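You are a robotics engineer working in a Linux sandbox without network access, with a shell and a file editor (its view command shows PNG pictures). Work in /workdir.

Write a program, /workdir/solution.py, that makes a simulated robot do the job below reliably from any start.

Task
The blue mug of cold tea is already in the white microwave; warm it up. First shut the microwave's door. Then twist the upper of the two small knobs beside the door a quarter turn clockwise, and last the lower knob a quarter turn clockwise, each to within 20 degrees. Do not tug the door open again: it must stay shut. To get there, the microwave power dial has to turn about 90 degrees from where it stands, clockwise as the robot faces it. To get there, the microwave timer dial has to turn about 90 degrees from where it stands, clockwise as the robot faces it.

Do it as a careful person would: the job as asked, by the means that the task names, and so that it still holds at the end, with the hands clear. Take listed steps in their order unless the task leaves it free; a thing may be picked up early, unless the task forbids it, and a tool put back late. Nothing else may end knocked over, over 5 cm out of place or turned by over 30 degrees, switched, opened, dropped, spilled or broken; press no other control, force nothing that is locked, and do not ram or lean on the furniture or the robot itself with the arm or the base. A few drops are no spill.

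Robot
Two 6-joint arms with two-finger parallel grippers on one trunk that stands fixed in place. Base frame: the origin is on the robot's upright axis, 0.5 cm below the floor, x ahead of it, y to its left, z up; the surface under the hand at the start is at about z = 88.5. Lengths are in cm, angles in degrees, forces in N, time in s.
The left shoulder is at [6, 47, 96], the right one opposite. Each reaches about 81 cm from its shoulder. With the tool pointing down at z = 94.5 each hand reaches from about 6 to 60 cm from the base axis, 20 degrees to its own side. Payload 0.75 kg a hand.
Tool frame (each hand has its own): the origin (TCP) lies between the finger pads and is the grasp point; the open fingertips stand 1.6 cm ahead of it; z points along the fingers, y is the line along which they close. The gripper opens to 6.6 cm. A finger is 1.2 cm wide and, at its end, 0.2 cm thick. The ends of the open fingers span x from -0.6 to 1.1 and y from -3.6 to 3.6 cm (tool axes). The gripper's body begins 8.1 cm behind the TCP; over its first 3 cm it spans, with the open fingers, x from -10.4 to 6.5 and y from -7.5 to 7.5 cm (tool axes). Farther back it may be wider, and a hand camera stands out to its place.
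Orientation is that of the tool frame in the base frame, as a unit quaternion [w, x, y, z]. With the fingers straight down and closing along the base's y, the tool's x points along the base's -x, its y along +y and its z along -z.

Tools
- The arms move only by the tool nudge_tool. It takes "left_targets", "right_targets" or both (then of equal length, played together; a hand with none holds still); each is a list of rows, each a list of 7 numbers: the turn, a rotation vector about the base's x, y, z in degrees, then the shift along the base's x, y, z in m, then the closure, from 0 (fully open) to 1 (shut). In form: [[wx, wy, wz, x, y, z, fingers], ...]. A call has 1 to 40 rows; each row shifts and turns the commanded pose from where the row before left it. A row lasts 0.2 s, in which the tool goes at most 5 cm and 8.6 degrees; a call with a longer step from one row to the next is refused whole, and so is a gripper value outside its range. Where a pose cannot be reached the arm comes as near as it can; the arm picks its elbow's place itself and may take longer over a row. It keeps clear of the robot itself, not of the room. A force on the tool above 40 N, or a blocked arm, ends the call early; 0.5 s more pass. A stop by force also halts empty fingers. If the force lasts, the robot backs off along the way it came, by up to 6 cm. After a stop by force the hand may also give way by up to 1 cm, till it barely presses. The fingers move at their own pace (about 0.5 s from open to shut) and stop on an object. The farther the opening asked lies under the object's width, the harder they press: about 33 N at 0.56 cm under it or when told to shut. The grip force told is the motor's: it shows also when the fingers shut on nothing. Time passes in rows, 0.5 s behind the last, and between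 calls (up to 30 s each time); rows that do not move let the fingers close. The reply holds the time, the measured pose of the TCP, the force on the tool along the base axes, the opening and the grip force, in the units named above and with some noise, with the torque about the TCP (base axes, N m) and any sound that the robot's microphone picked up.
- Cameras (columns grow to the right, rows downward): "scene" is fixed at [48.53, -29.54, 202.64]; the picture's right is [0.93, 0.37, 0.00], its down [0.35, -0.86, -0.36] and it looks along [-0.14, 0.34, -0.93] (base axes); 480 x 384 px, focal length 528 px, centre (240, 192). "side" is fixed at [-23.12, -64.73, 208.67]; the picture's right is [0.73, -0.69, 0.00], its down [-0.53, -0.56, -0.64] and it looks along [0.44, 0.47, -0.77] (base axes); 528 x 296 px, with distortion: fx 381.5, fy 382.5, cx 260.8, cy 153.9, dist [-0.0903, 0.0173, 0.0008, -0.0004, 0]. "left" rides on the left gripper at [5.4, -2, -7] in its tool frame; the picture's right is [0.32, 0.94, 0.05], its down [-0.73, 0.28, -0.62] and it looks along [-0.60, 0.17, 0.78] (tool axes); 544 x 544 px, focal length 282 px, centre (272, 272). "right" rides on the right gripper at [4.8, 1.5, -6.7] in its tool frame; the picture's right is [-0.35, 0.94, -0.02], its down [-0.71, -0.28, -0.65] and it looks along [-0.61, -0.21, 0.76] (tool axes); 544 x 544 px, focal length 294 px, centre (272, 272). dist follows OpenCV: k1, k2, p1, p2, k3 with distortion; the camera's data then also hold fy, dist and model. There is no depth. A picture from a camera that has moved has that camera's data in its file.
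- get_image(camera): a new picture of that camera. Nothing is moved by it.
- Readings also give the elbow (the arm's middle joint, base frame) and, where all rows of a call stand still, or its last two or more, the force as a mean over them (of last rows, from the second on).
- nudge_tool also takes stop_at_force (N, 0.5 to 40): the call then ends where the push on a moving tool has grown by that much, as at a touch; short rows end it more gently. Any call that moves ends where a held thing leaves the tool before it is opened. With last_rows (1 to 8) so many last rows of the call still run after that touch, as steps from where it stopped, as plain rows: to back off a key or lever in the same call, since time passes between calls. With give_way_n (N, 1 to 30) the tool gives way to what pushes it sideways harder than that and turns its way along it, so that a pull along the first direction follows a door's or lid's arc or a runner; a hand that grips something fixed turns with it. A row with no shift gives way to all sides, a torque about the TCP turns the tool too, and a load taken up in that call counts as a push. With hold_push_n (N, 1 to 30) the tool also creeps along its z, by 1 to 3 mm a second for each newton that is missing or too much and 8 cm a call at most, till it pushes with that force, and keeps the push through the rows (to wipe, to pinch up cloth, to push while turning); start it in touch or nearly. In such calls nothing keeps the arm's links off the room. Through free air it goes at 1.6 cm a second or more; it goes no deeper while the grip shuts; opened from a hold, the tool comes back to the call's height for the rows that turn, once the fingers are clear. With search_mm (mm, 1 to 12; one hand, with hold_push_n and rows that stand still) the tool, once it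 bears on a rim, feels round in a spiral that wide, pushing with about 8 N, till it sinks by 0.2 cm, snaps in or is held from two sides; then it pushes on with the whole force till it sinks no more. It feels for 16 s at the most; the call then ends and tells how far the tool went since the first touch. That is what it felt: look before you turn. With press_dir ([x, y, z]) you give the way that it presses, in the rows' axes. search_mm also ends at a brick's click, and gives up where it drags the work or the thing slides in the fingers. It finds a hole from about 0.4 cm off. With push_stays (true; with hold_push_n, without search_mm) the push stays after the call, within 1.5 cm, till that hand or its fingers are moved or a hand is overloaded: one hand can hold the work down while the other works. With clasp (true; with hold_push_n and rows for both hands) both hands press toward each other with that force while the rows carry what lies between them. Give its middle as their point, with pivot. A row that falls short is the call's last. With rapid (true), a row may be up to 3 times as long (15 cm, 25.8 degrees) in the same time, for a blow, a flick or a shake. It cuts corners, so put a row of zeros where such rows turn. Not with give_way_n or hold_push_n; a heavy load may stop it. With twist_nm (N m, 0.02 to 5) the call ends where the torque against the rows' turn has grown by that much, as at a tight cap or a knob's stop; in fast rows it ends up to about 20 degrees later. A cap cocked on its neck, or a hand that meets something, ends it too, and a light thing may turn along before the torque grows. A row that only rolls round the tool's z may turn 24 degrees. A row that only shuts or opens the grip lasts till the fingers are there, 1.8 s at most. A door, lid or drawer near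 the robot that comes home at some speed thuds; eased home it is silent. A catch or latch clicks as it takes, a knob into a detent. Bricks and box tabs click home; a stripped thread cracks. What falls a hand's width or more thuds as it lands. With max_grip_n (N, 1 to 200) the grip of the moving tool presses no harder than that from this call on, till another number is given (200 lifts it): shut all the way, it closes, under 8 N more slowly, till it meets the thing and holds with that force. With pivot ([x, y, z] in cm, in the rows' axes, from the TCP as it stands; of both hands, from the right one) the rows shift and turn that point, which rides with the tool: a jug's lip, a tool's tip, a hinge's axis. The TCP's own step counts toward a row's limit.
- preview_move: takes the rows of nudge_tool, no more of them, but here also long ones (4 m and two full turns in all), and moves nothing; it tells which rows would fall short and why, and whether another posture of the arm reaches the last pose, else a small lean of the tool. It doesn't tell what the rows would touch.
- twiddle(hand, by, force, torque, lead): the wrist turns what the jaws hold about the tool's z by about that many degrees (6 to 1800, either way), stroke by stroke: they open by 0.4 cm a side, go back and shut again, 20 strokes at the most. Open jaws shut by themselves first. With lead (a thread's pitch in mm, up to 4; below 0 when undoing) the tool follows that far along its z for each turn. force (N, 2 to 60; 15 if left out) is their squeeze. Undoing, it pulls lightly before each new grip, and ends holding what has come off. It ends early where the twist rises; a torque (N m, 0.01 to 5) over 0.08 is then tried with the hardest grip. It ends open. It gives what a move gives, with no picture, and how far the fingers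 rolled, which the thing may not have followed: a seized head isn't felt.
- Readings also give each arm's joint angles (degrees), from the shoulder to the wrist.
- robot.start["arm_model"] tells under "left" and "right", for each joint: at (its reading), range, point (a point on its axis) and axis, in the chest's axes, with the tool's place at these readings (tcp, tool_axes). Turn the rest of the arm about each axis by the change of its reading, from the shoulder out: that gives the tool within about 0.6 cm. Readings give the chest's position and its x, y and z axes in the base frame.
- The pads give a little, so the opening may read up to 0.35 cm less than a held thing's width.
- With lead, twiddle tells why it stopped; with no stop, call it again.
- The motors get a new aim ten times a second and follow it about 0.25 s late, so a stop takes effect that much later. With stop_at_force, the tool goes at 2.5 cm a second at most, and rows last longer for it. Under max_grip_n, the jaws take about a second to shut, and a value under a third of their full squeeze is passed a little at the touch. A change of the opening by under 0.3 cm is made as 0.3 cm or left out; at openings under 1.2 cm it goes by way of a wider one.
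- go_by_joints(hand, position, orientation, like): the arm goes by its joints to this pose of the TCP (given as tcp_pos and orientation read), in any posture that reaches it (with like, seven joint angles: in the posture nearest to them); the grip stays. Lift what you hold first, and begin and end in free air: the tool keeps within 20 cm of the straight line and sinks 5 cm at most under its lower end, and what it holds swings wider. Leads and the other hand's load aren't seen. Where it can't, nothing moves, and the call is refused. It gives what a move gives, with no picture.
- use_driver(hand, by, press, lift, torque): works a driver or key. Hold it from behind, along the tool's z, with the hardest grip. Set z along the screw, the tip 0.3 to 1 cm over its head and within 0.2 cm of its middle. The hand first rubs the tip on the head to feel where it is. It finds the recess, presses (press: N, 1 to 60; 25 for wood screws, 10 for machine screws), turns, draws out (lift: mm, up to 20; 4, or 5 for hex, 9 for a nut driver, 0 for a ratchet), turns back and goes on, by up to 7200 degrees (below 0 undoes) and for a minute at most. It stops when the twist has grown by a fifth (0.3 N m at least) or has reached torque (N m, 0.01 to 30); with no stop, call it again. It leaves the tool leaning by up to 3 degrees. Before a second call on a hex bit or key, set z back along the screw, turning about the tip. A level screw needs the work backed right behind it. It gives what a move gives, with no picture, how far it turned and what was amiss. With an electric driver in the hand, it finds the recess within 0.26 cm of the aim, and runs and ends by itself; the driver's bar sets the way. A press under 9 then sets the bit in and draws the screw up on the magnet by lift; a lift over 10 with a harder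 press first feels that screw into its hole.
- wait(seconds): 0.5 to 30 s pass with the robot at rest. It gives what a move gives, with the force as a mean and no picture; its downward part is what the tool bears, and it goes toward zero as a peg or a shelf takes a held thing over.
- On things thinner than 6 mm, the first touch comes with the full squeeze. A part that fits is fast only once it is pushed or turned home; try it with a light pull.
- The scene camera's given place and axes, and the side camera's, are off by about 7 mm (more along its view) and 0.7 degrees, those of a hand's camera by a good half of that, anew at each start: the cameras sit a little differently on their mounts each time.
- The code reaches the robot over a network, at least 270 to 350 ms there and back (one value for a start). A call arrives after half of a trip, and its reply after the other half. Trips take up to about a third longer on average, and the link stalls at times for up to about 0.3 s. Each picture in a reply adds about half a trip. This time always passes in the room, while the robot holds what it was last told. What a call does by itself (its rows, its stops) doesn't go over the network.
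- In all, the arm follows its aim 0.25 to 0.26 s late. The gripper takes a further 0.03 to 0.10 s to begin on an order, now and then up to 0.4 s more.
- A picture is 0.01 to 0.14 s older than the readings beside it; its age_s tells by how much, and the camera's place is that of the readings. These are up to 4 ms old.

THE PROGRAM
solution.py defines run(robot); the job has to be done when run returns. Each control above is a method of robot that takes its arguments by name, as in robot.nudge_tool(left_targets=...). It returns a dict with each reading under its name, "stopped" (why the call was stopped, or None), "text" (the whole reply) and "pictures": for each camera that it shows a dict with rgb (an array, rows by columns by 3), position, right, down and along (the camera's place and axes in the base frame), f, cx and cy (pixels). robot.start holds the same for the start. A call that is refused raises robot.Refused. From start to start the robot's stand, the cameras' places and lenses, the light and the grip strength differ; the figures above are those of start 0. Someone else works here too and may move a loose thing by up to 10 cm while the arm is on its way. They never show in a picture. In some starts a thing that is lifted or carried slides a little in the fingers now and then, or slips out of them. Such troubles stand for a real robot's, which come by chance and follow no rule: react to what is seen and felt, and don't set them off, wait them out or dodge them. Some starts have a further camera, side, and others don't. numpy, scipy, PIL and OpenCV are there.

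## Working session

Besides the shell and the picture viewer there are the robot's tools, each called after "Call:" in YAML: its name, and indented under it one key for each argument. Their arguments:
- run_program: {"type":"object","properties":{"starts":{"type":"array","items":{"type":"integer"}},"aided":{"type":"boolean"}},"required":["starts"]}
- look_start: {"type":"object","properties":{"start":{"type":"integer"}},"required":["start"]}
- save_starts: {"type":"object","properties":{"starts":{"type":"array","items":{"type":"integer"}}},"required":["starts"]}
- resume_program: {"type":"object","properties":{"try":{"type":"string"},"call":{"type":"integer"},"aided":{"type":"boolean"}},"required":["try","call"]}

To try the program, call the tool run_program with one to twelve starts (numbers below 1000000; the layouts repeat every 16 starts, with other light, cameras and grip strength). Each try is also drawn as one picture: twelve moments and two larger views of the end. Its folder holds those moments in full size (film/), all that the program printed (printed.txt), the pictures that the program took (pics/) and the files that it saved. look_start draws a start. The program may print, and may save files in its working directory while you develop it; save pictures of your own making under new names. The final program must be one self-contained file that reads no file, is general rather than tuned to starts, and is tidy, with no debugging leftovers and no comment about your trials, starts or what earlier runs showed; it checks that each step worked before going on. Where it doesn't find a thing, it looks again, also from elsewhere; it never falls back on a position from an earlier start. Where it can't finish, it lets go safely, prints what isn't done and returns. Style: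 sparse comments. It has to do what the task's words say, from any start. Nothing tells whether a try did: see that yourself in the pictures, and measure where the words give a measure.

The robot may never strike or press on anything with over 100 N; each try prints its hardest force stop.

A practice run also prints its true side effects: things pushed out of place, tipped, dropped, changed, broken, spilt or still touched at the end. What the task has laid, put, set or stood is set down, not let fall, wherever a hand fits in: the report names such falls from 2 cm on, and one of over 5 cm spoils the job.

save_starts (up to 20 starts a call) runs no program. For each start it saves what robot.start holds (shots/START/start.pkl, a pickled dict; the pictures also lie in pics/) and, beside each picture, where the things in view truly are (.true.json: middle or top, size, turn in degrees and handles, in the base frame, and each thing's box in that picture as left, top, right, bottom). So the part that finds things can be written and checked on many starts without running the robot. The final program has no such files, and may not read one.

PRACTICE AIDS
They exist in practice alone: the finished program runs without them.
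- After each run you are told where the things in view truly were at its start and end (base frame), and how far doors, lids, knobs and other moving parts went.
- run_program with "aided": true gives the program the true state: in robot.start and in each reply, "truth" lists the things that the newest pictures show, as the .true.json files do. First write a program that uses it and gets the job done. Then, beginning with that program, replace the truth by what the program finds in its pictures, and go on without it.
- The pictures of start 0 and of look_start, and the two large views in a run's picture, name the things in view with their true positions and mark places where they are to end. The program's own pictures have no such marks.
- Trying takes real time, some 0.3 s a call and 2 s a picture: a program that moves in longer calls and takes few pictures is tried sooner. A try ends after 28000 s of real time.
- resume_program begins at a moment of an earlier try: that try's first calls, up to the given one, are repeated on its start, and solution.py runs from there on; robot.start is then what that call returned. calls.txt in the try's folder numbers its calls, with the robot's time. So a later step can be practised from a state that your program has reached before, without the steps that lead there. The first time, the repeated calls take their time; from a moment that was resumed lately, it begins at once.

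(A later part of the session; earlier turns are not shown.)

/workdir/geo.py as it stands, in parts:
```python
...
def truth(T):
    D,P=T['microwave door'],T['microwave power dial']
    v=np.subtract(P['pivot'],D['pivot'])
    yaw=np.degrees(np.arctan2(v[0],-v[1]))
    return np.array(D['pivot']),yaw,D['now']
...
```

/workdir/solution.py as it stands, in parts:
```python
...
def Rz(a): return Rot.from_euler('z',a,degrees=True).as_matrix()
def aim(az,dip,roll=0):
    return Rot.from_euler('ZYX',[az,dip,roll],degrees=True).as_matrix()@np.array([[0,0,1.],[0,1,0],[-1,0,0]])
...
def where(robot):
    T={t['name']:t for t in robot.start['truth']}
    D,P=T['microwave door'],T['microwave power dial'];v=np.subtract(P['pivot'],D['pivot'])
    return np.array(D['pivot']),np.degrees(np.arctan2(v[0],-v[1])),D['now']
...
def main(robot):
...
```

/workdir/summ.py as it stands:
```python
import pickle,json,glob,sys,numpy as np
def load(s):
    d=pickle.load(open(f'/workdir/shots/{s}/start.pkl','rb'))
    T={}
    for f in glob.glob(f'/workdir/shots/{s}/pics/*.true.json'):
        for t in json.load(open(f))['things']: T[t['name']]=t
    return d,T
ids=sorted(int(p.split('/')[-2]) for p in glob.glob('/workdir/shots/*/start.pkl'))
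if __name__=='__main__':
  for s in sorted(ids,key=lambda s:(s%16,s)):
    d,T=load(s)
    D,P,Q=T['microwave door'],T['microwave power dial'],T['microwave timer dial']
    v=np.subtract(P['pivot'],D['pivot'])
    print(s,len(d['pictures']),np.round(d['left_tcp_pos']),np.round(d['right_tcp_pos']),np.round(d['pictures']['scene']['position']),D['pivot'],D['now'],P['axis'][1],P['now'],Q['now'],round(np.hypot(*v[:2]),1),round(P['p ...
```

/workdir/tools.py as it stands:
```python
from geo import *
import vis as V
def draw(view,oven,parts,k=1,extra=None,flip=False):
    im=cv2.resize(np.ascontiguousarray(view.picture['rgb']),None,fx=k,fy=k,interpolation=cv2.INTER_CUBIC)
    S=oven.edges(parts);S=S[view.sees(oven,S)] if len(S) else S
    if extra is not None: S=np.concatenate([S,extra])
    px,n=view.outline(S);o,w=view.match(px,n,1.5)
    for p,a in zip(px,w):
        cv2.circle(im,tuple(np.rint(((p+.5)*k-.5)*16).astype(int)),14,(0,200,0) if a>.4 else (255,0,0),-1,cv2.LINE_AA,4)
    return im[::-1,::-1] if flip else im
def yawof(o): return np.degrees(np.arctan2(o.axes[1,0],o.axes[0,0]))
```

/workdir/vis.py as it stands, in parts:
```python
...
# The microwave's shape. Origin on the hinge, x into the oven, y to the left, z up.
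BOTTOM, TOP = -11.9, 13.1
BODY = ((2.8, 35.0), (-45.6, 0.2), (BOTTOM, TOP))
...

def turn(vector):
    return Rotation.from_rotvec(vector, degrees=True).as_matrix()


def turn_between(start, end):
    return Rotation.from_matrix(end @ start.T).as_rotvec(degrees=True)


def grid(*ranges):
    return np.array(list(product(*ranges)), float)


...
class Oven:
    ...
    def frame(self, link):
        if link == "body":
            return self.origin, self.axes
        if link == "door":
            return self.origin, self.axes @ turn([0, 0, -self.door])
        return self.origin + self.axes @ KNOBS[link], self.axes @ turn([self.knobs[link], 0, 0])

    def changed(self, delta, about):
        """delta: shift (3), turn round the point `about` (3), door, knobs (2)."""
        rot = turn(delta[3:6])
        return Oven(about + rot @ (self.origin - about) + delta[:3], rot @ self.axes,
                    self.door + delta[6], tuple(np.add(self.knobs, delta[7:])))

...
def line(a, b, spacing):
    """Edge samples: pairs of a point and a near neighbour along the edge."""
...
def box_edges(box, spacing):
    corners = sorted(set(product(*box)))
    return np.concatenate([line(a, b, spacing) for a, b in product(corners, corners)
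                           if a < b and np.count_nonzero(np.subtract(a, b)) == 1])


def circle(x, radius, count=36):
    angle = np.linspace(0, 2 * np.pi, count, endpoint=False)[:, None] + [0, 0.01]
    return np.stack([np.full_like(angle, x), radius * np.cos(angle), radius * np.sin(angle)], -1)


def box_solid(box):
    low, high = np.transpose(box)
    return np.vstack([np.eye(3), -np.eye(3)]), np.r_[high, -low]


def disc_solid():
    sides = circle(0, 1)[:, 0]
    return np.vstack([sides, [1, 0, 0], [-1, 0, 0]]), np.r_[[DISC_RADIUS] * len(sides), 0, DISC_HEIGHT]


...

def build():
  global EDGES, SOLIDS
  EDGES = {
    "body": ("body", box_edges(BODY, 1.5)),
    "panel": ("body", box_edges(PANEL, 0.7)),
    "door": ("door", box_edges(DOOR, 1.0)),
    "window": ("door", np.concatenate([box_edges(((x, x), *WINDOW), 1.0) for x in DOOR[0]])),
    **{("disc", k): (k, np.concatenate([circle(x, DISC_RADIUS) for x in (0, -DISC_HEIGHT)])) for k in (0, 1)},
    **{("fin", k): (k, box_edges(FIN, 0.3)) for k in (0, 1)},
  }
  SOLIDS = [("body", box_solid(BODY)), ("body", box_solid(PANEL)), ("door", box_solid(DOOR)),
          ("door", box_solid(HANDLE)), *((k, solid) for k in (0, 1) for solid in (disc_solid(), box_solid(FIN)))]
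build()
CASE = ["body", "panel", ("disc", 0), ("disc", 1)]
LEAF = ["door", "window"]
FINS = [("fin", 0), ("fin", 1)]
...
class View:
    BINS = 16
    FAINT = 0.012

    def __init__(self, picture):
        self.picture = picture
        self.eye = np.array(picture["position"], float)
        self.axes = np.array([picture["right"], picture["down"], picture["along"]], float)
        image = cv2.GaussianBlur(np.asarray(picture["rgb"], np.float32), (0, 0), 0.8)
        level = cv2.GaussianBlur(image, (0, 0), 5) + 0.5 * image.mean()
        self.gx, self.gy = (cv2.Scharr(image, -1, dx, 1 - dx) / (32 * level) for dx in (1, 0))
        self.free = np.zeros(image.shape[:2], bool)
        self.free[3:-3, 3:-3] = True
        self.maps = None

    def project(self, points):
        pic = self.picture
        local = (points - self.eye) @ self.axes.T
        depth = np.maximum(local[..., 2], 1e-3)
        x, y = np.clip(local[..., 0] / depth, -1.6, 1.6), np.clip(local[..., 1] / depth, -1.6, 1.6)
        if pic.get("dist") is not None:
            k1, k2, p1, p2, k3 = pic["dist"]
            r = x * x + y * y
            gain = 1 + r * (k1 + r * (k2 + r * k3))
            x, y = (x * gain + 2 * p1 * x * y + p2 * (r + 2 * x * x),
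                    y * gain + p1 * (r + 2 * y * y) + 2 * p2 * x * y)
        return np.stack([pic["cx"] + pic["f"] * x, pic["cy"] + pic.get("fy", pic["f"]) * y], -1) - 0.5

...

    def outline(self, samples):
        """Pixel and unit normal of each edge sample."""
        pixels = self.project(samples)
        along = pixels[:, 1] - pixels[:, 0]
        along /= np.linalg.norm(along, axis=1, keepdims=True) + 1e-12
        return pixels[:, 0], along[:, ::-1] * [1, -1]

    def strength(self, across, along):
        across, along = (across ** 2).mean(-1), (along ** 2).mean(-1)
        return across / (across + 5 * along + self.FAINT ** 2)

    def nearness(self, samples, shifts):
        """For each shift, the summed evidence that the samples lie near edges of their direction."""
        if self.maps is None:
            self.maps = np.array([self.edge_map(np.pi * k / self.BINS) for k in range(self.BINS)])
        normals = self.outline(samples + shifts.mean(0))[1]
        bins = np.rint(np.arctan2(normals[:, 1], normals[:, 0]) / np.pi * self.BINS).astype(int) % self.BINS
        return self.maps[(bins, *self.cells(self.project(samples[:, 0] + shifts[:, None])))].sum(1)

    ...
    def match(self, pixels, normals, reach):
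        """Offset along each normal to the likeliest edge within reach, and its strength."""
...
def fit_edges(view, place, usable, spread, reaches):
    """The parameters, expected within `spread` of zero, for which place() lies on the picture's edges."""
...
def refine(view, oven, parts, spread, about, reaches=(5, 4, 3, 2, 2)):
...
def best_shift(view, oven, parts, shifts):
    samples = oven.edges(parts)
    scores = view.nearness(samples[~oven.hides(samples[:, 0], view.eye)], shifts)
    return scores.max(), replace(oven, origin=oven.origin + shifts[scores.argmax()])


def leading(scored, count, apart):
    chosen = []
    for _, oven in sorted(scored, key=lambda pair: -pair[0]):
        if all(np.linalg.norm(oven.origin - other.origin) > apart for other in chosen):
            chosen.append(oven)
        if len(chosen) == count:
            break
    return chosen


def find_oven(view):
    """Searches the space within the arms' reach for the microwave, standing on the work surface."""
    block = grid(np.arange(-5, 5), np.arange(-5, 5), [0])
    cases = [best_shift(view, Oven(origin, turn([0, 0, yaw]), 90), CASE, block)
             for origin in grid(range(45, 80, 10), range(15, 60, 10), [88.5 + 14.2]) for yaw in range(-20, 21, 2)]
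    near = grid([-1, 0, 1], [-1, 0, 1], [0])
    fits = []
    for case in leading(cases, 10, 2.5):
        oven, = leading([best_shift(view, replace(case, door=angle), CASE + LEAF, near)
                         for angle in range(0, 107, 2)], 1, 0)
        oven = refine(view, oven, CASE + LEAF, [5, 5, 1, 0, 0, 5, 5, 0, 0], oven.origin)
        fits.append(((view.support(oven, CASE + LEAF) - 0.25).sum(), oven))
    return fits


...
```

```bash
cd /workdir
python3 - <<'E'
s=open('vis.py').read()
a=s.index("BOTTOM, TOP =");b=s.index("def turn(vector)")
s=s[:a]+'''BOTTOM, TOP = -11.95, 13.25
BODY = ((3.1, 35.4), (-45.58, 0.2), (BOTTOM, TOP))
PANEL = ((0.0, 3.1), (-45.58, -34.64), (BOTTOM, TOP))
DOOR = ((0.0, 2.8), (-34.31, 0.0), (BOTTOM, TOP))
WINDOW = ((-28.86, -4.35), (-7.25, 9.15))
HANDLE = ((-4.7, 0.0), (-32.7, -30.7), (-8.8, 10.0))
KNOBS = ((0.0, -40.15, 5.95), (0.0, -40.15, -3.75))
DISC_FOOT_RADIUS, DISC_RADIUS, DISC_HEIGHT = 1.96, 1.8, 2.28
FIN = ((-3.28, -DISC_HEIGHT), (-0.46, 0.46), (-1.8, 1.8))
FEET = -14.3

# The +y finger, shut, in tool axes: its outline from the hand's camera, and its bulk.
FINGER_LINES = (((-0.25, 0.04, 1.29), (-1.79, 0.46, -3.0)),
                ((0.0, 0.0, 1.64), (0.72, 0.0, 1.64)),
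                ((0.89, 0.34, 1.42), (1.48, 1.6, -1.5)))
FINGER_BULK = ((-0.12, 0, 1.64), (0.85, 0, 1.64), (0.85, 0.25, 1.64), (-2.9, 0.7, -6), (2, 0.7, -6),
               (-2.9, 4, -6), (2, 4, -6), (1.9, 4, -3.5))
TIP = np.array([0.35, 0, 1.6])

SURFACE_Z = 88.5
PUSH_SPOT = np.array([0, -27.0, 11.0])
GRIP_SPOT = np.array([-1.0, 0, 0])


class Trouble(Exception):
    pass


'''+s[b:]
a=s.index("def build():");b=s.index('CASE = [')
s=s[:a]+'''DISC_EDGES = np.concatenate([circle(0, DISC_FOOT_RADIUS), circle(-DISC_HEIGHT, DISC_RADIUS)])
EDGES = {
    "body": ("body", box_edges(BODY, 1.5)),
    "panel": ("body", box_edges(PANEL, 0.7)),
    "door": ("door", box_edges(DOOR, 1.0)),
    "window": ("door", np.concatenate([box_edges(((x, x), *WINDOW), 1.0) for x in DOOR[0]])),
    **{("disc", k): (k, DISC_EDGES) for k in (0, 1)},
    **{("fin", k): (k, box_edges(FIN, 0.3)) for k in (0, 1)},
}
SOLIDS = [("body", box_solid(BODY)), ("body", box_solid(PANEL)), ("door", box_solid(DOOR)),
          ("door", box_solid(HANDLE)), *product((0, 1), (disc_solid(), box_solid(FIN)))]
'''+s[b:]
s=s.replace('''    FAINT = 0.012

    def __init__(self, picture):
        self.picture = picture
''','''
    def __init__(self, picture, faint=0.012):
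        self.picture, self.faint = picture, faint
''').replace('self.FAINT','self.faint')
s=s.replace('''        depth = np.maximum(local[..., 2], 1e-3)
        x, y = np.clip(local[..., 0] / depth, -1.6, 1.6), np.clip(local[..., 1] / depth, -1.6, 1.6)
''','''        depth = np.maximum(local[..., 2], 0.1)
        x, y = local[..., 0] / depth, local[..., 1] / depth
''').replace('''            r = x * x + y * y
''','''            x, y = x.clip(-1.3, 1.3), y.clip(-1.0, 1.0)
            r = x * x + y * y
''')
s=s.replace('''    def outline(self, samples):''','''    def cover(self, points):
        """Leaves out what lies behind the hull of these points."""
        mask = np.zeros(self.free.shape, np.uint8)
        cv2.fillConvexPoly(mask, cv2.convexHull(self.project(points).astype(np.int32)), 1)
        self.free &= cv2.dilate(mask, np.ones((9, 9))) == 0

    def outline(self, samples):''')
s=s.replace('''def grid(*ranges):''','''def aim(heading, dip, roll=0):
    """Tool axes with the fingers pointing that way; without roll the hand's camera is underneath."""
    return Rotation.from_euler("ZYX", [heading, dip, roll], degrees=True).as_matrix() @ turn([0, 90, 0])


def grid(*ranges):''')
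s=s[:s.index("def find_oven(view):")]
s+='''def evidence(view, oven, parts):
    return (view.support(oven, parts) - 0.25).sum()


def shows(view, oven, parts, least):
    support = view.support(oven, parts)
    return support.mean() > 0.5 and support.sum() > least


def find_oven(view, tilt=0):
    """Searches the work surface ahead; tilt is how far the camera's axes may be off."""
    block = grid(range(-5, 5), range(-5, 5), np.arange(-tilt / 2, tilt / 2 + 0.1))
    cases = [best_shift(view, Oven(origin, turn([0, 0, yaw]), 90), CASE, block)
             for origin in grid(range(45, 80, 10), range(15, 60, 10), [SURFACE_Z - FEET])
             for yaw in range(-20, 21, 2)]
    near = grid([-1, 0, 1], [-1, 0, 1], [0])
    fits = []
    for case in leading(cases, 10, 2.5):
        oven, = leading([best_shift(view, replace(case, door=angle), CASE + LEAF, near) for angle in range(0, 105, 2)])
        oven = refine(view, oven, CASE + LEAF, [5, 5, 1, tilt, tilt, 5, 5, 0, 0], oven.origin)
        fits.append((evidence(view, oven, CASE + LEAF), oven))
    return leading(fits)[0]


def track(view, oven, parts, about, slack):
    """The microwave as this camera sees it, given where it should be to within `slack`."""
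    sideways, few = np.linspace(-slack, slack, 21), np.linspace(-slack, slack, 5)
    shifts = np.array_split(grid(sideways, sideways, 0.6 * few) @ view.axes, 7)
    rolled = [oven.changed(np.r_[0, 0, 0, roll * view.axes[2], 0, 0, 0], about) for roll in 1.2 * few]
    starts = leading([best_shift(view, trial, parts, some) for trial in rolled for some in shifts], 5, slack / 8)
    fits = [refine(view, start, parts, [slack] * 6 + [0] * 3, about, (6, 5, 4, 3, 3, 2, 2)) for start in starts]
    return leading([(evidence(view, fit, parts), fit) for fit in fits])[0]


def with_knob(oven, k, angle):
    return replace(oven, knobs=tuple(angle if i == k else old for i, old in enumerate(oven.knobs)))


def fin_angle(sightings, k, expected):
    """The angle of a knob's fin, within a quarter turn of the expected one; None where it isn't clear."""
    angles = expected + np.arange(-90, 90, 2.0)
    scores = np.array([sum(evidence(view, with_knob(oven, k, angle), [FINS[k]]) for view, oven in sightings)
                       for angle in angles])
    near = np.abs((angles - angles[scores.argmax()] + 90) % 180 - 90) < 15
    if scores.max() < max(scores[~near].max(), 0) + 3 * len(sightings):
        return None
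    return angles[scores.argmax()]


def both_fingers(points, opening):
    points = np.add(points, [0, opening / 2, 0])
    return np.concatenate([points, points * [1, -1, 1]])


def carried(picture, rot, shift):
    """The picture with its camera turned and then shifted."""
    axes = {name: rot @ picture[name] for name in ("right", "down", "along")}
    return {**picture, **axes, "position": rot @ picture["position"] + shift}


def mount_error(picture, opening):
    """Shift and turn by which the fingers appear displaced to a camera given in tool axes, or None."""
    view = View(picture, faint=0.04)
    samples = both_fingers(np.concatenate([line(a, b, 0.15) for a, b in FINGER_LINES]), opening)
    shifts = grid(*[np.linspace(-1.4, 1.4, 29)] * 3)
    shift = shifts[np.argmax(view.nearness(samples, shifts) - 3 * (shifts ** 2).sum(1))]

    def place(delta):
        return samples @ turn(delta[3:]).T + shift + delta[:3]

    delta = fit_edges(view, place, lambda _: np.ones(len(samples), bool), [1, 1, 1, 0.6, 0.6, 0.6], (4, 3, 2, 2))
    strength = view.match(*view.outline(place(delta)), 1.0)[1]
    return (shift + delta[:3], turn(delta[3:])) if strength.reshape(2, -1).mean(1).min() > 0.55 else None


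# ---------------------------------------------------------------- moving

class Arm:
    """One arm. Each joint trails its command by a sag, give or take the play that its friction allows."""
    JOINTS = [0, 1, 3, 4, 5, 6]

    def __init__(self, robot, hand):
        self.robot, self.hand = robot, hand
        model = robot.start["arm_model"][hand]
        self.home, self.limits, self.points, self.spins = (
            np.array(model[key], float)[self.JOINTS] for key in ("at", "range", "point", "axis"))
        self.points += robot.start["chest position"]
        self.home_pose = np.add(model["tcp"], robot.start["chest position"]), np.transpose(model["tool_axes"])
        self.read(robot.start)
        self.command = self.joints
        self.closure = 0.0
        self.sag, self.play = np.zeros(6), np.zeros(6)
        self.mount = None

    def read(self, reply):
        self.position = np.array(reply[f"{self.hand}_tcp_pos"], float)
        self.axes = Rotation.from_quat(np.roll(reply[f"{self.hand}_orientation"], -1)).as_matrix()
        self.tip = self.position + self.axes @ TIP
        self.opening = reply[f"{self.hand}_opening"]
        self.joints = self.solve(self.position, self.axes, np.array(reply[f"{self.hand}_joint angles"])[self.JOINTS])
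        self.clicked = "click" in str(reply.get("heard"))

    def forward(self, joints):
        """The TCP, the tool's axes and their slopes by the joints."""
        rot, shift, lines = np.eye(3), np.zeros(3), []
        for point, spin, angle in zip(self.points, self.spins, joints - self.home):
            lines.append((rot @ point + shift, rot @ spin))
            rot = rot @ turn(spin * angle)
            shift = lines[-1][0] - rot @ point
        tcp = rot @ self.home_pose[0] + shift
        slopes = [np.r_[np.radians(np.cross(spin, tcp - point)), spin] for point, spin in lines]
        return tcp, rot @ self.home_pose[1], np.transpose(slopes)

    def solve(self, position, axes, joints):
        for _ in range(60):
            tcp, now, slopes = self.forward(joints)
            error = np.r_[position - tcp, turn_between(now, axes)]
            if np.abs(error).max() < 0.005:
                return joints
            step = np.linalg.solve(slopes.T @ slopes + 1e-5 * np.eye(6), slopes.T @ error)
            joints = joints + step * min(1, 15 / np.abs(step).max())
        raise Trouble(f"a pose is out of the {self.hand} arm's reach")

    def send(self, commands, **options):
        """Plays one row for each of these joint commands."""
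        if np.any(commands < self.limits[:, 0]) or np.any(commands > self.limits[:, 1]):
            raise Trouble(f"a joint of the {self.hand} arm would meet its end")
        poses = [self.forward(joints)[:2] for joints in (self.command, *commands)]
        rows = [np.r_[turn_between(a[1], b[1]), (b[0] - a[0]) / 100, self.closure].tolist()
                for a, b in zip(poses, poses[1:])]
        for first in range(0, len(rows), 40):
            reply = self.robot.nudge_tool(**{f"{self.hand}_targets": rows[first:first + 40]}, **options)
            self.note(reply, commands[first:first + 40][-1])

    def note(self, reply, command):
        self.read(reply)
        cut_short = reply["stopped"] or next((key for key in reply if "out of reach" in key), None)
        self.command = self.joints if cut_short else command
        if cut_short:
            raise Trouble(cut_short)

    def move(self, *poses, pace=2.5):
        """Takes the fingertips along straight lines through these (place, axes), making up for the joints' lag."""
        before = joints = self.joints
        tip, axes, lag, commands = self.tip, self.axes, self.command - joints, []
        for goal, goal_axes in poses:
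            spin = turn_between(axes, goal_axes)
            count = int(max(np.linalg.norm(goal - tip) / pace, np.linalg.norm(spin) / 5)) + 1
            for part in np.arange(1, count + 1) / count:
                turned = turn(part * spin) @ axes
                step = self.solve(tip + part * (goal - tip) - turned @ TIP, turned, joints) - joints
                wanted = np.clip(lag + 15 * count * step, self.sag - self.play, self.sag + self.play)
                if not commands:
                    commands += [joints + (lag + wanted) / 2, joints + wanted]
                    lag = wanted
                joints, lag = joints + step, lag + np.clip(wanted - lag, -1, 1)
                commands.append(joints + lag)
            tip, axes = goal, goal_axes
        self.send(commands)
        actual = self.command - self.joints
        driven = (np.abs(lag - self.sag) >= self.play - 0.01) & (np.abs(self.joints - before) > 0.2)
        self.sag = np.where(driven, self.sag + actual - lag, np.clip(self.sag, actual - self.play, actual + self.play))

    def press(self, shift, rows=1):
        position, axes, _ = self.forward(self.command)
        self.send([self.solve(position + shift * row, axes, self.command) for row in range(1, rows + 1)])

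    def swing(self, tip, axes, like):
        """Goes there by the joints, through free air."""
        position = tip - axes @ TIP
        joints = self.solve(position, axes, np.array(like, float))
        quaternion = np.roll(Rotation.from_matrix(axes).as_quat(), 1)
        self.note(self.robot.go_by_joints(hand=self.hand, position=position.tolist(), orientation=quaternion.tolist(),
                                          like=np.insert(joints, 2, 0).tolist()), joints)

    def rise(self, height):
        """Lifts a hand that points down, leaning it outward to spare the wrist."""
        outward = self.position - self.points[0]
        lean = np.cross(outward, [0, 0, 30]) / np.hypot(*outward[:2])
        self.move((np.r_[self.tip[:2], height], turn(lean) @ self.axes))

    def feel_play(self):
        lags = []
        for change in (-1, 1):
            self.send([self.command + change * part * np.array([2, 4.5, -3.5, 3, 3, -3]) for part in (0.33, 0.67, 1)])
            lags.append(self.command - self.joints)
        self.sag, self.play = np.mean(lags, 0), np.abs(lags[0] - lags[1]) / 2

    def grip(self, closure):
        self.closure = closure
        self.send([self.command] * 3)

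    def look(self, calibrate=False):
        picture = self.robot.get_image(camera=self.hand)["pictures"][self.hand]
        picture = carried(picture, self.axes.T, -self.axes.T @ self.position)
        if calibrate and self.mount is None:
            self.mount = mount_error(picture, self.opening)
        shift, rot = self.mount or (np.zeros(3), np.eye(3))
        view = View(carried(picture, self.axes @ rot.T, self.position - self.axes @ rot.T @ shift))
        for finger in np.split(both_fingers(FINGER_BULK, self.opening), 2):
            view.cover(finger @ self.axes.T + self.position)
        return view


# ---------------------------------------------------------------- the job

PLAIN_WRIST = (20, -10, 80, 0, 90, 0)
FLIPPED_WRIST = (60, 10, 80, 120, -70, -100)  # leaves the last joint room for a clockwise turn


def door_pose(oven, angle, gap=0.0):
    hinge, axes = replace(oven, door=angle).frame("door")
    return hinge + axes @ (PUSH_SPOT - [gap, 0, 0]), oven.axes @ aim(-25 - 0.42 * angle, 25 + 0.17 * angle)


def knob_pose(oven, k, gap=0.0, roll=0.0):
    return oven.origin + oven.axes @ (KNOBS[k] + GRIP_SPOT - [gap, 0, 0]), oven.axes @ aim(0, 0, roll)


def upright(seen, oven, about):
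    """What a hand's camera saw, turned round the fingertips into the microwave's true axes."""
    return seen.changed(np.r_[0, 0, 0, turn_between(seen.axes, oven.axes), 0, 0, 0], about)


class Job:
    def __init__(self, robot):
        self.robot = robot
        self.left, self.right = Arm(robot, "left"), Arm(robot, "right")
        self.oven = self.seen = None

    def survey(self):
        view = View(self.robot.start["pictures"]["scene"])
        self.oven = find_oven(view)
        self.left.rise(self.oven.origin[2] + TOP + 9)
        self.right.rise(self.oven.origin[2] + TOP + 9)

    def shut_door(self):
        arm, oven = self.left, self.oven
        tip, axes = door_pose(oven, oven.door, 10)
        arm.swing(tip + [0, 0, 11], axes, PLAIN_WRIST)
        arm.closure = 1.0
        arm.feel_play()
        arm.move((tip, axes))
        view = arm.look()
        oven = upright(track(view, oven, CASE + LEAF, arm.tip, 5), oven, arm.tip)
        arm.move(door_pose(oven, oven.door, 3))
        arm.move(*(door_pose(oven, angle) for angle in np.linspace(oven.door, 16, 16)), pace=1.6)
        arm.move(door_pose(oven, 7), pace=0.7)
        for _ in range(20):
            try:
                arm.press(0.35 * oven.axes[:, 0])
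            except Trouble:
                break
            if arm.clicked:
                break
        tip, axes = door_pose(oven, 0)
        arm.move((tip - 14 * axes[:, 2], axes))
        arm.look()
        arm.swing(np.array([32, 42, 126]), aim(-10, 55), PLAIN_WRIST)

    def watch(self, slack, parts=CASE + LEAF + FINS):
        view = self.right.look(calibrate=True)
        self.seen = track(view, self.seen, parts, self.right.tip, slack)
        return view, self.seen

    def face_panel(self):
        arm, oven = self.right, self.oven
        arm.swing(oven.origin + oven.axes @ [-20, KNOBS[0][1], 9], oven.axes @ aim(0, 35), FLIPPED_WRIST)
        self.seen = replace(oven, door=0)
        sighting = self.watch(5, CASE + LEAF)
        self.seen = replace(self.seen, knobs=tuple(fin_angle([sighting], k, 0) or 0 for k in (0, 1)))
        arm.move(knob_pose(self.seen, 0, 11))
        arm.feel_play()

    def turn_knob(self, k):
        arm = self.right
        sightings = []
        arm.move(knob_pose(self.seen, k, 8))
        sightings.append(self.watch(2.5))
        for gap, tolerance in ((3.5, 0.5), (0, 0.25)):
            for _ in range(4):
                arm.move(knob_pose(self.seen, k, gap), pace=1)
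                sightings.append(self.watch(1.2))
                if np.linalg.norm(knob_pose(self.seen, k, gap)[0] - arm.tip) < tolerance:
                    break
        start = fin_angle(sightings, k, 0)
        arm.grip(1.0)
        tip, axes = arm.tip, arm.axes
        arm.move((tip, turn(90 * self.seen.axes[:, 0]) @ axes))
        arm.grip(0.0)
        arm.move((tip, axes))
        self.seen = with_knob(self.seen, k, 90)
        sightings = [self.watch(1.2, CASE + LEAF)]
        arm.move(knob_pose(self.seen, k, 8), pace=1.5)
        sightings.append(self.watch(1.5, CASE + LEAF))
        print(k, start, fin_angle(sightings, k, 90))


def run(robot):
    job = Job(robot)
    job.survey()
    job.shut_door()
    job.face_panel()
    job.turn_knob(0)
    job.turn_knob(1)
'''
s=s.replace("def leading(scored, count, apart):","def leading(scored, count=1, apart=0.0):")
open('main.py','w').write(s)
E
cat > devlog.py <<'E'


import pickle as _pk, traceback as _tb
_LOG,_TXT=[],[]
def _say(*a): _TXT.append(' '.join(str(np.round(x,2)) if isinstance(x,(np.ndarray,float,np.floating)) else str(x) for x in a))
class _Spy:
    def __init__(s,r): s.r=r;s.start=r.start;s.Refused=r.Refused;_LOG.append(('start',{},r.start))
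    def __getattr__(s,n):
        def f(**k):
            r=getattr(s.r,n)(**k);_LOG.append((n,k,r));i=len(_LOG)-1
            tr=[t['now'] for t in r.get('truth',[]) if 'microwave' in t['name']][:3]
            if n=='get_image': _say(i,'pic',k['camera'],tr)
            elif 't' in r:
                h=k.get('hand') or('left' if 'left_targets' in k else 'right')
                _say(i,n[:2],h[0],len(k.get(h+'_targets',[])),r['t'],r[h+'_tcp_pos'],'F',np.rint(r[h+'_wrist_force']).astype(int),'Tx',r[h+'_ft_torque'][0],'o',r[h+'_opening'],r[h+'_gripper_force'],np.rint(np.delete(r[h+'_joint angles'],2)).astype(int),r['stopped'] or '',r.get('heard',''),*[v for a,v in r.items() if 'reach' in a])
            return r
        return f
_run,_move,_track,_play,_mount,_fin=run,Arm.move,track,Arm.feel_play,mount_error,fin_angle
def _m(s,*p,**k):
    _move(s,*p,**k);_say('     err',s.tip-p[-1][0],turn_between(p[-1][1],s.axes).round(1))
def _p(s): _play(s);_say('     sag',s.sag,'play',s.play)
Arm.move,Arm.feel_play=_m,_p
_TR=[]
def track(view,oven,parts,about,slack):
    o=_track(view,oven,parts,about,slack);_TR.append((len(_LOG)-1,view.picture,view.free,vars(oven),vars(o),parts,about,slack))
    _say('     track tip',o.axes.T@(about-o.origin),'jump',o.axes.T@(about-o.origin)-oven.axes.T@(about-oven.origin),turn_between(oven.axes,o.axes).round(1),'sup',*['%.2f/%d'%(x.mean(),x.sum()) for x in(view.support(o,p) for p in(CASE,LEAF,FINS))]);return o
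def mount_error(*a):
    m=_mount(*a);_say('     mount',m and m[0].round(2));return m
def fin_angle(s,k,e):
    a=_fin(s,k,e);_say('     fin',k,len(s),e,a);return a
def run(robot):
    try: _run(_Spy(robot))
    except Exception: print(_tb.format_exc()[-700:])
    finally:
        _pk.dump((_LOG,_TR),open('log.pkl','wb'));open('log.txt','w').write('\n'.join(' '.join(t.split()) for t in _TXT)+'\n')
E
cat > mk.sh <<'E'
#!/bin/sh
cd /workdir; if [ "$1" = dev ]; then cat main.py devlog.py $2 > solution.py; else cp main.py solution.py; fi
E
chmod +x mk.sh; ./mk.sh dev; sed -i 's/import vis as V/import main as V/' tools.py
cat > t_reach.py <<'E'
from tools import *
class R: start=load(0)[0]
L,Rr=V.Arm(R,'left'),V.Arm(R,'right')
cases=[truth(load(s)[1]) for s in range(16)]+[(np.array([x,y,103.]),yaw,100) for x,y,yaw in[(51,27,7),(51,42,7),(66,27,3),(66,42,-7),(62,27,-7)]]
for o,yaw,th in cases:
    ov=V.Oven(o,Rz(yaw),th)
    def run(a,poses,q):
        Q=[]
        for p,A in poses: q=a.solve(p-A@V.TIP,A,np.array(q,float));Q.append(q)
        return np.array(Q)
    p,A=V.door_pose(ov,th,10)
    try:
        Q=run(L,[(p+[0,0,11],A),(p,A)]+[V.door_pose(ov,a) for a in np.linspace(th,-4,40)],V.PLAIN_WRIST)
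        K=run(Rr,[(o+ov.axes@[-20,-40,9],ov.axes@V.aim(0,35))]+[V.knob_pose(ov,k,g,r) for k in(0,1) for g,r in((11,0),(0,0),(0,90),(0,0))],V.FLIPPED_WRIST)
        print(o.round()[:2],round(yaw),th,Q.min(0).astype(int),Q.max(0).astype(int),'|',K.min(0).astype(int),K.max(0).astype(int))
    except V.Trouble as e: print(o,e)
E
python3 t_reach.py | sed 's/  */ /g'
```

```text
[63. 31.] -2 86.7 [-18 -24 25 -19 30 -81] [ 43 44 110 50 100 21] | [ 48 14 71 67 -72 -105] [ 64 41 95 127 -52 36]
[63. 36.] 0 99.0 [-34 -26 48 -20 27 -95] [ 38 32 113 53 114 21] | [ 51 24 52 72 -73 -109] [ 65 51 82 129 -51 27]
[60. 37.] 0 77.9 [-25 -33 61 -26 26 -82] [ 41 24 118 52 100 29] | [ 53 22 60 72 -75 -105] [ 69 48 85 127 -54 30]
[ 61.1 27.7 103. ] a pose is out of the left arm's reach
[62. 31.] -4 70.9 [ -3 -33 46 -22 28 -68] [ 44 33 118 48 85 23] | [ 52 15 72 70 -76 -101] [ 68 41 95 126 -57 36]
[65. 33.] -2 77.7 [-13 -24 17 -15 31 -75] [ 40 48 110 49 92 16] | [ 48 20 58 71 -73 -109] [ 63 47 87 129 -50 30]
[52. 29.] 7 67.2 [ 50 -45 46 -43 40 13] [ 63 32 123 -12 68 49] | [ 49 -3 93 55 -67 -105] [ 67 30 117 127 -48 51]
[56. 41.] 3 73.3 [-35 -43 76 -33 26 -81] [ 41 14 123 55 106 36] | [ 57 26 53 75 -78 -108] [ 72 51 80 128 -55 26]
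[61. 30.] -5 96.7 [-27 -27 46 -22 28 -93] [ 45 33 113 53 111 23] | [ 52 13 75 70 -78 -99] [ 70 39 97 126 -59 38]
[65. 31.] -6 55.8 [ 15 -28 38 -14 28 -54] [ 40 38 117 42 67 15] | [ 51 19 67 72 -78 -102] [ 67 45 89 126 -58 33]
[63. 36.] 2 75.1 [-13 -32 46 -23 27 -73] [ 39 34 119 49 88 25] | [ 49 21 53 70 -69 -110] [ 63 52 84 129 -48 29]
[62. 34.] -1 79.1 [-19 -30 51 -24 26 -79] [ 42 31 117 50 95 27] | [ 51 18 65 69 -73 -105] [ 67 46 90 127 -53 34]
[61. 29.] -4 50.0 [ 35 -30 43 -23 27 -25] [ 46 36 119 20 56 25] | [ 51 11 78 68 -76 -98] [ 69 38 100 125 -58 40]
[64. 32.] -5 78.0 [-16 -24 40 -16 29 -79] [ 41 35 110 51 97 17] | [ 52 19 65 73 -79 -103] [ 68 43 90 127 -58 32]
[62. 36.] 1 57.1 [ 18 -36 49 -24 27 -41] [ 40 32 122 32 64 27] | [ 50 20 58 70 -70 -108] [ 65 49 86 128 -50 31]
[62. 33.] -1 96.0 [-30 -27 40 -22 30 -90] [ 42 35 111 53 111 23] | [ 50 17 65 69 -73 -107] [ 65 44 91 128 -52 33]
[51. 27.] 7 100 [-25 -46 42 -44 41 -76] [ 66 35 121 51 108 51] | [ 48 -6 98 52 -67 -105] [ 66 28 121 127 -48 54]
[51. 42.] 7 100 [ -62 -51 82 -43 30 -108] [ 48 9 125 56 130 49] | [ 59 21 58 72 -75 -108] [ 74 48 85 128 -52 29]
[ 66. 27. 103.] a pose is out of the left arm's reach
[ 66. 42. 103.] a pose is out of the left arm's reach
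[62. 27.] -7 100 [-23 -24 32 -19 30 -92] [ 47 40 110 53 112 20] | [ 51 10 79 70 -79 -97] [ 70 35 102 125 -61 40]
```

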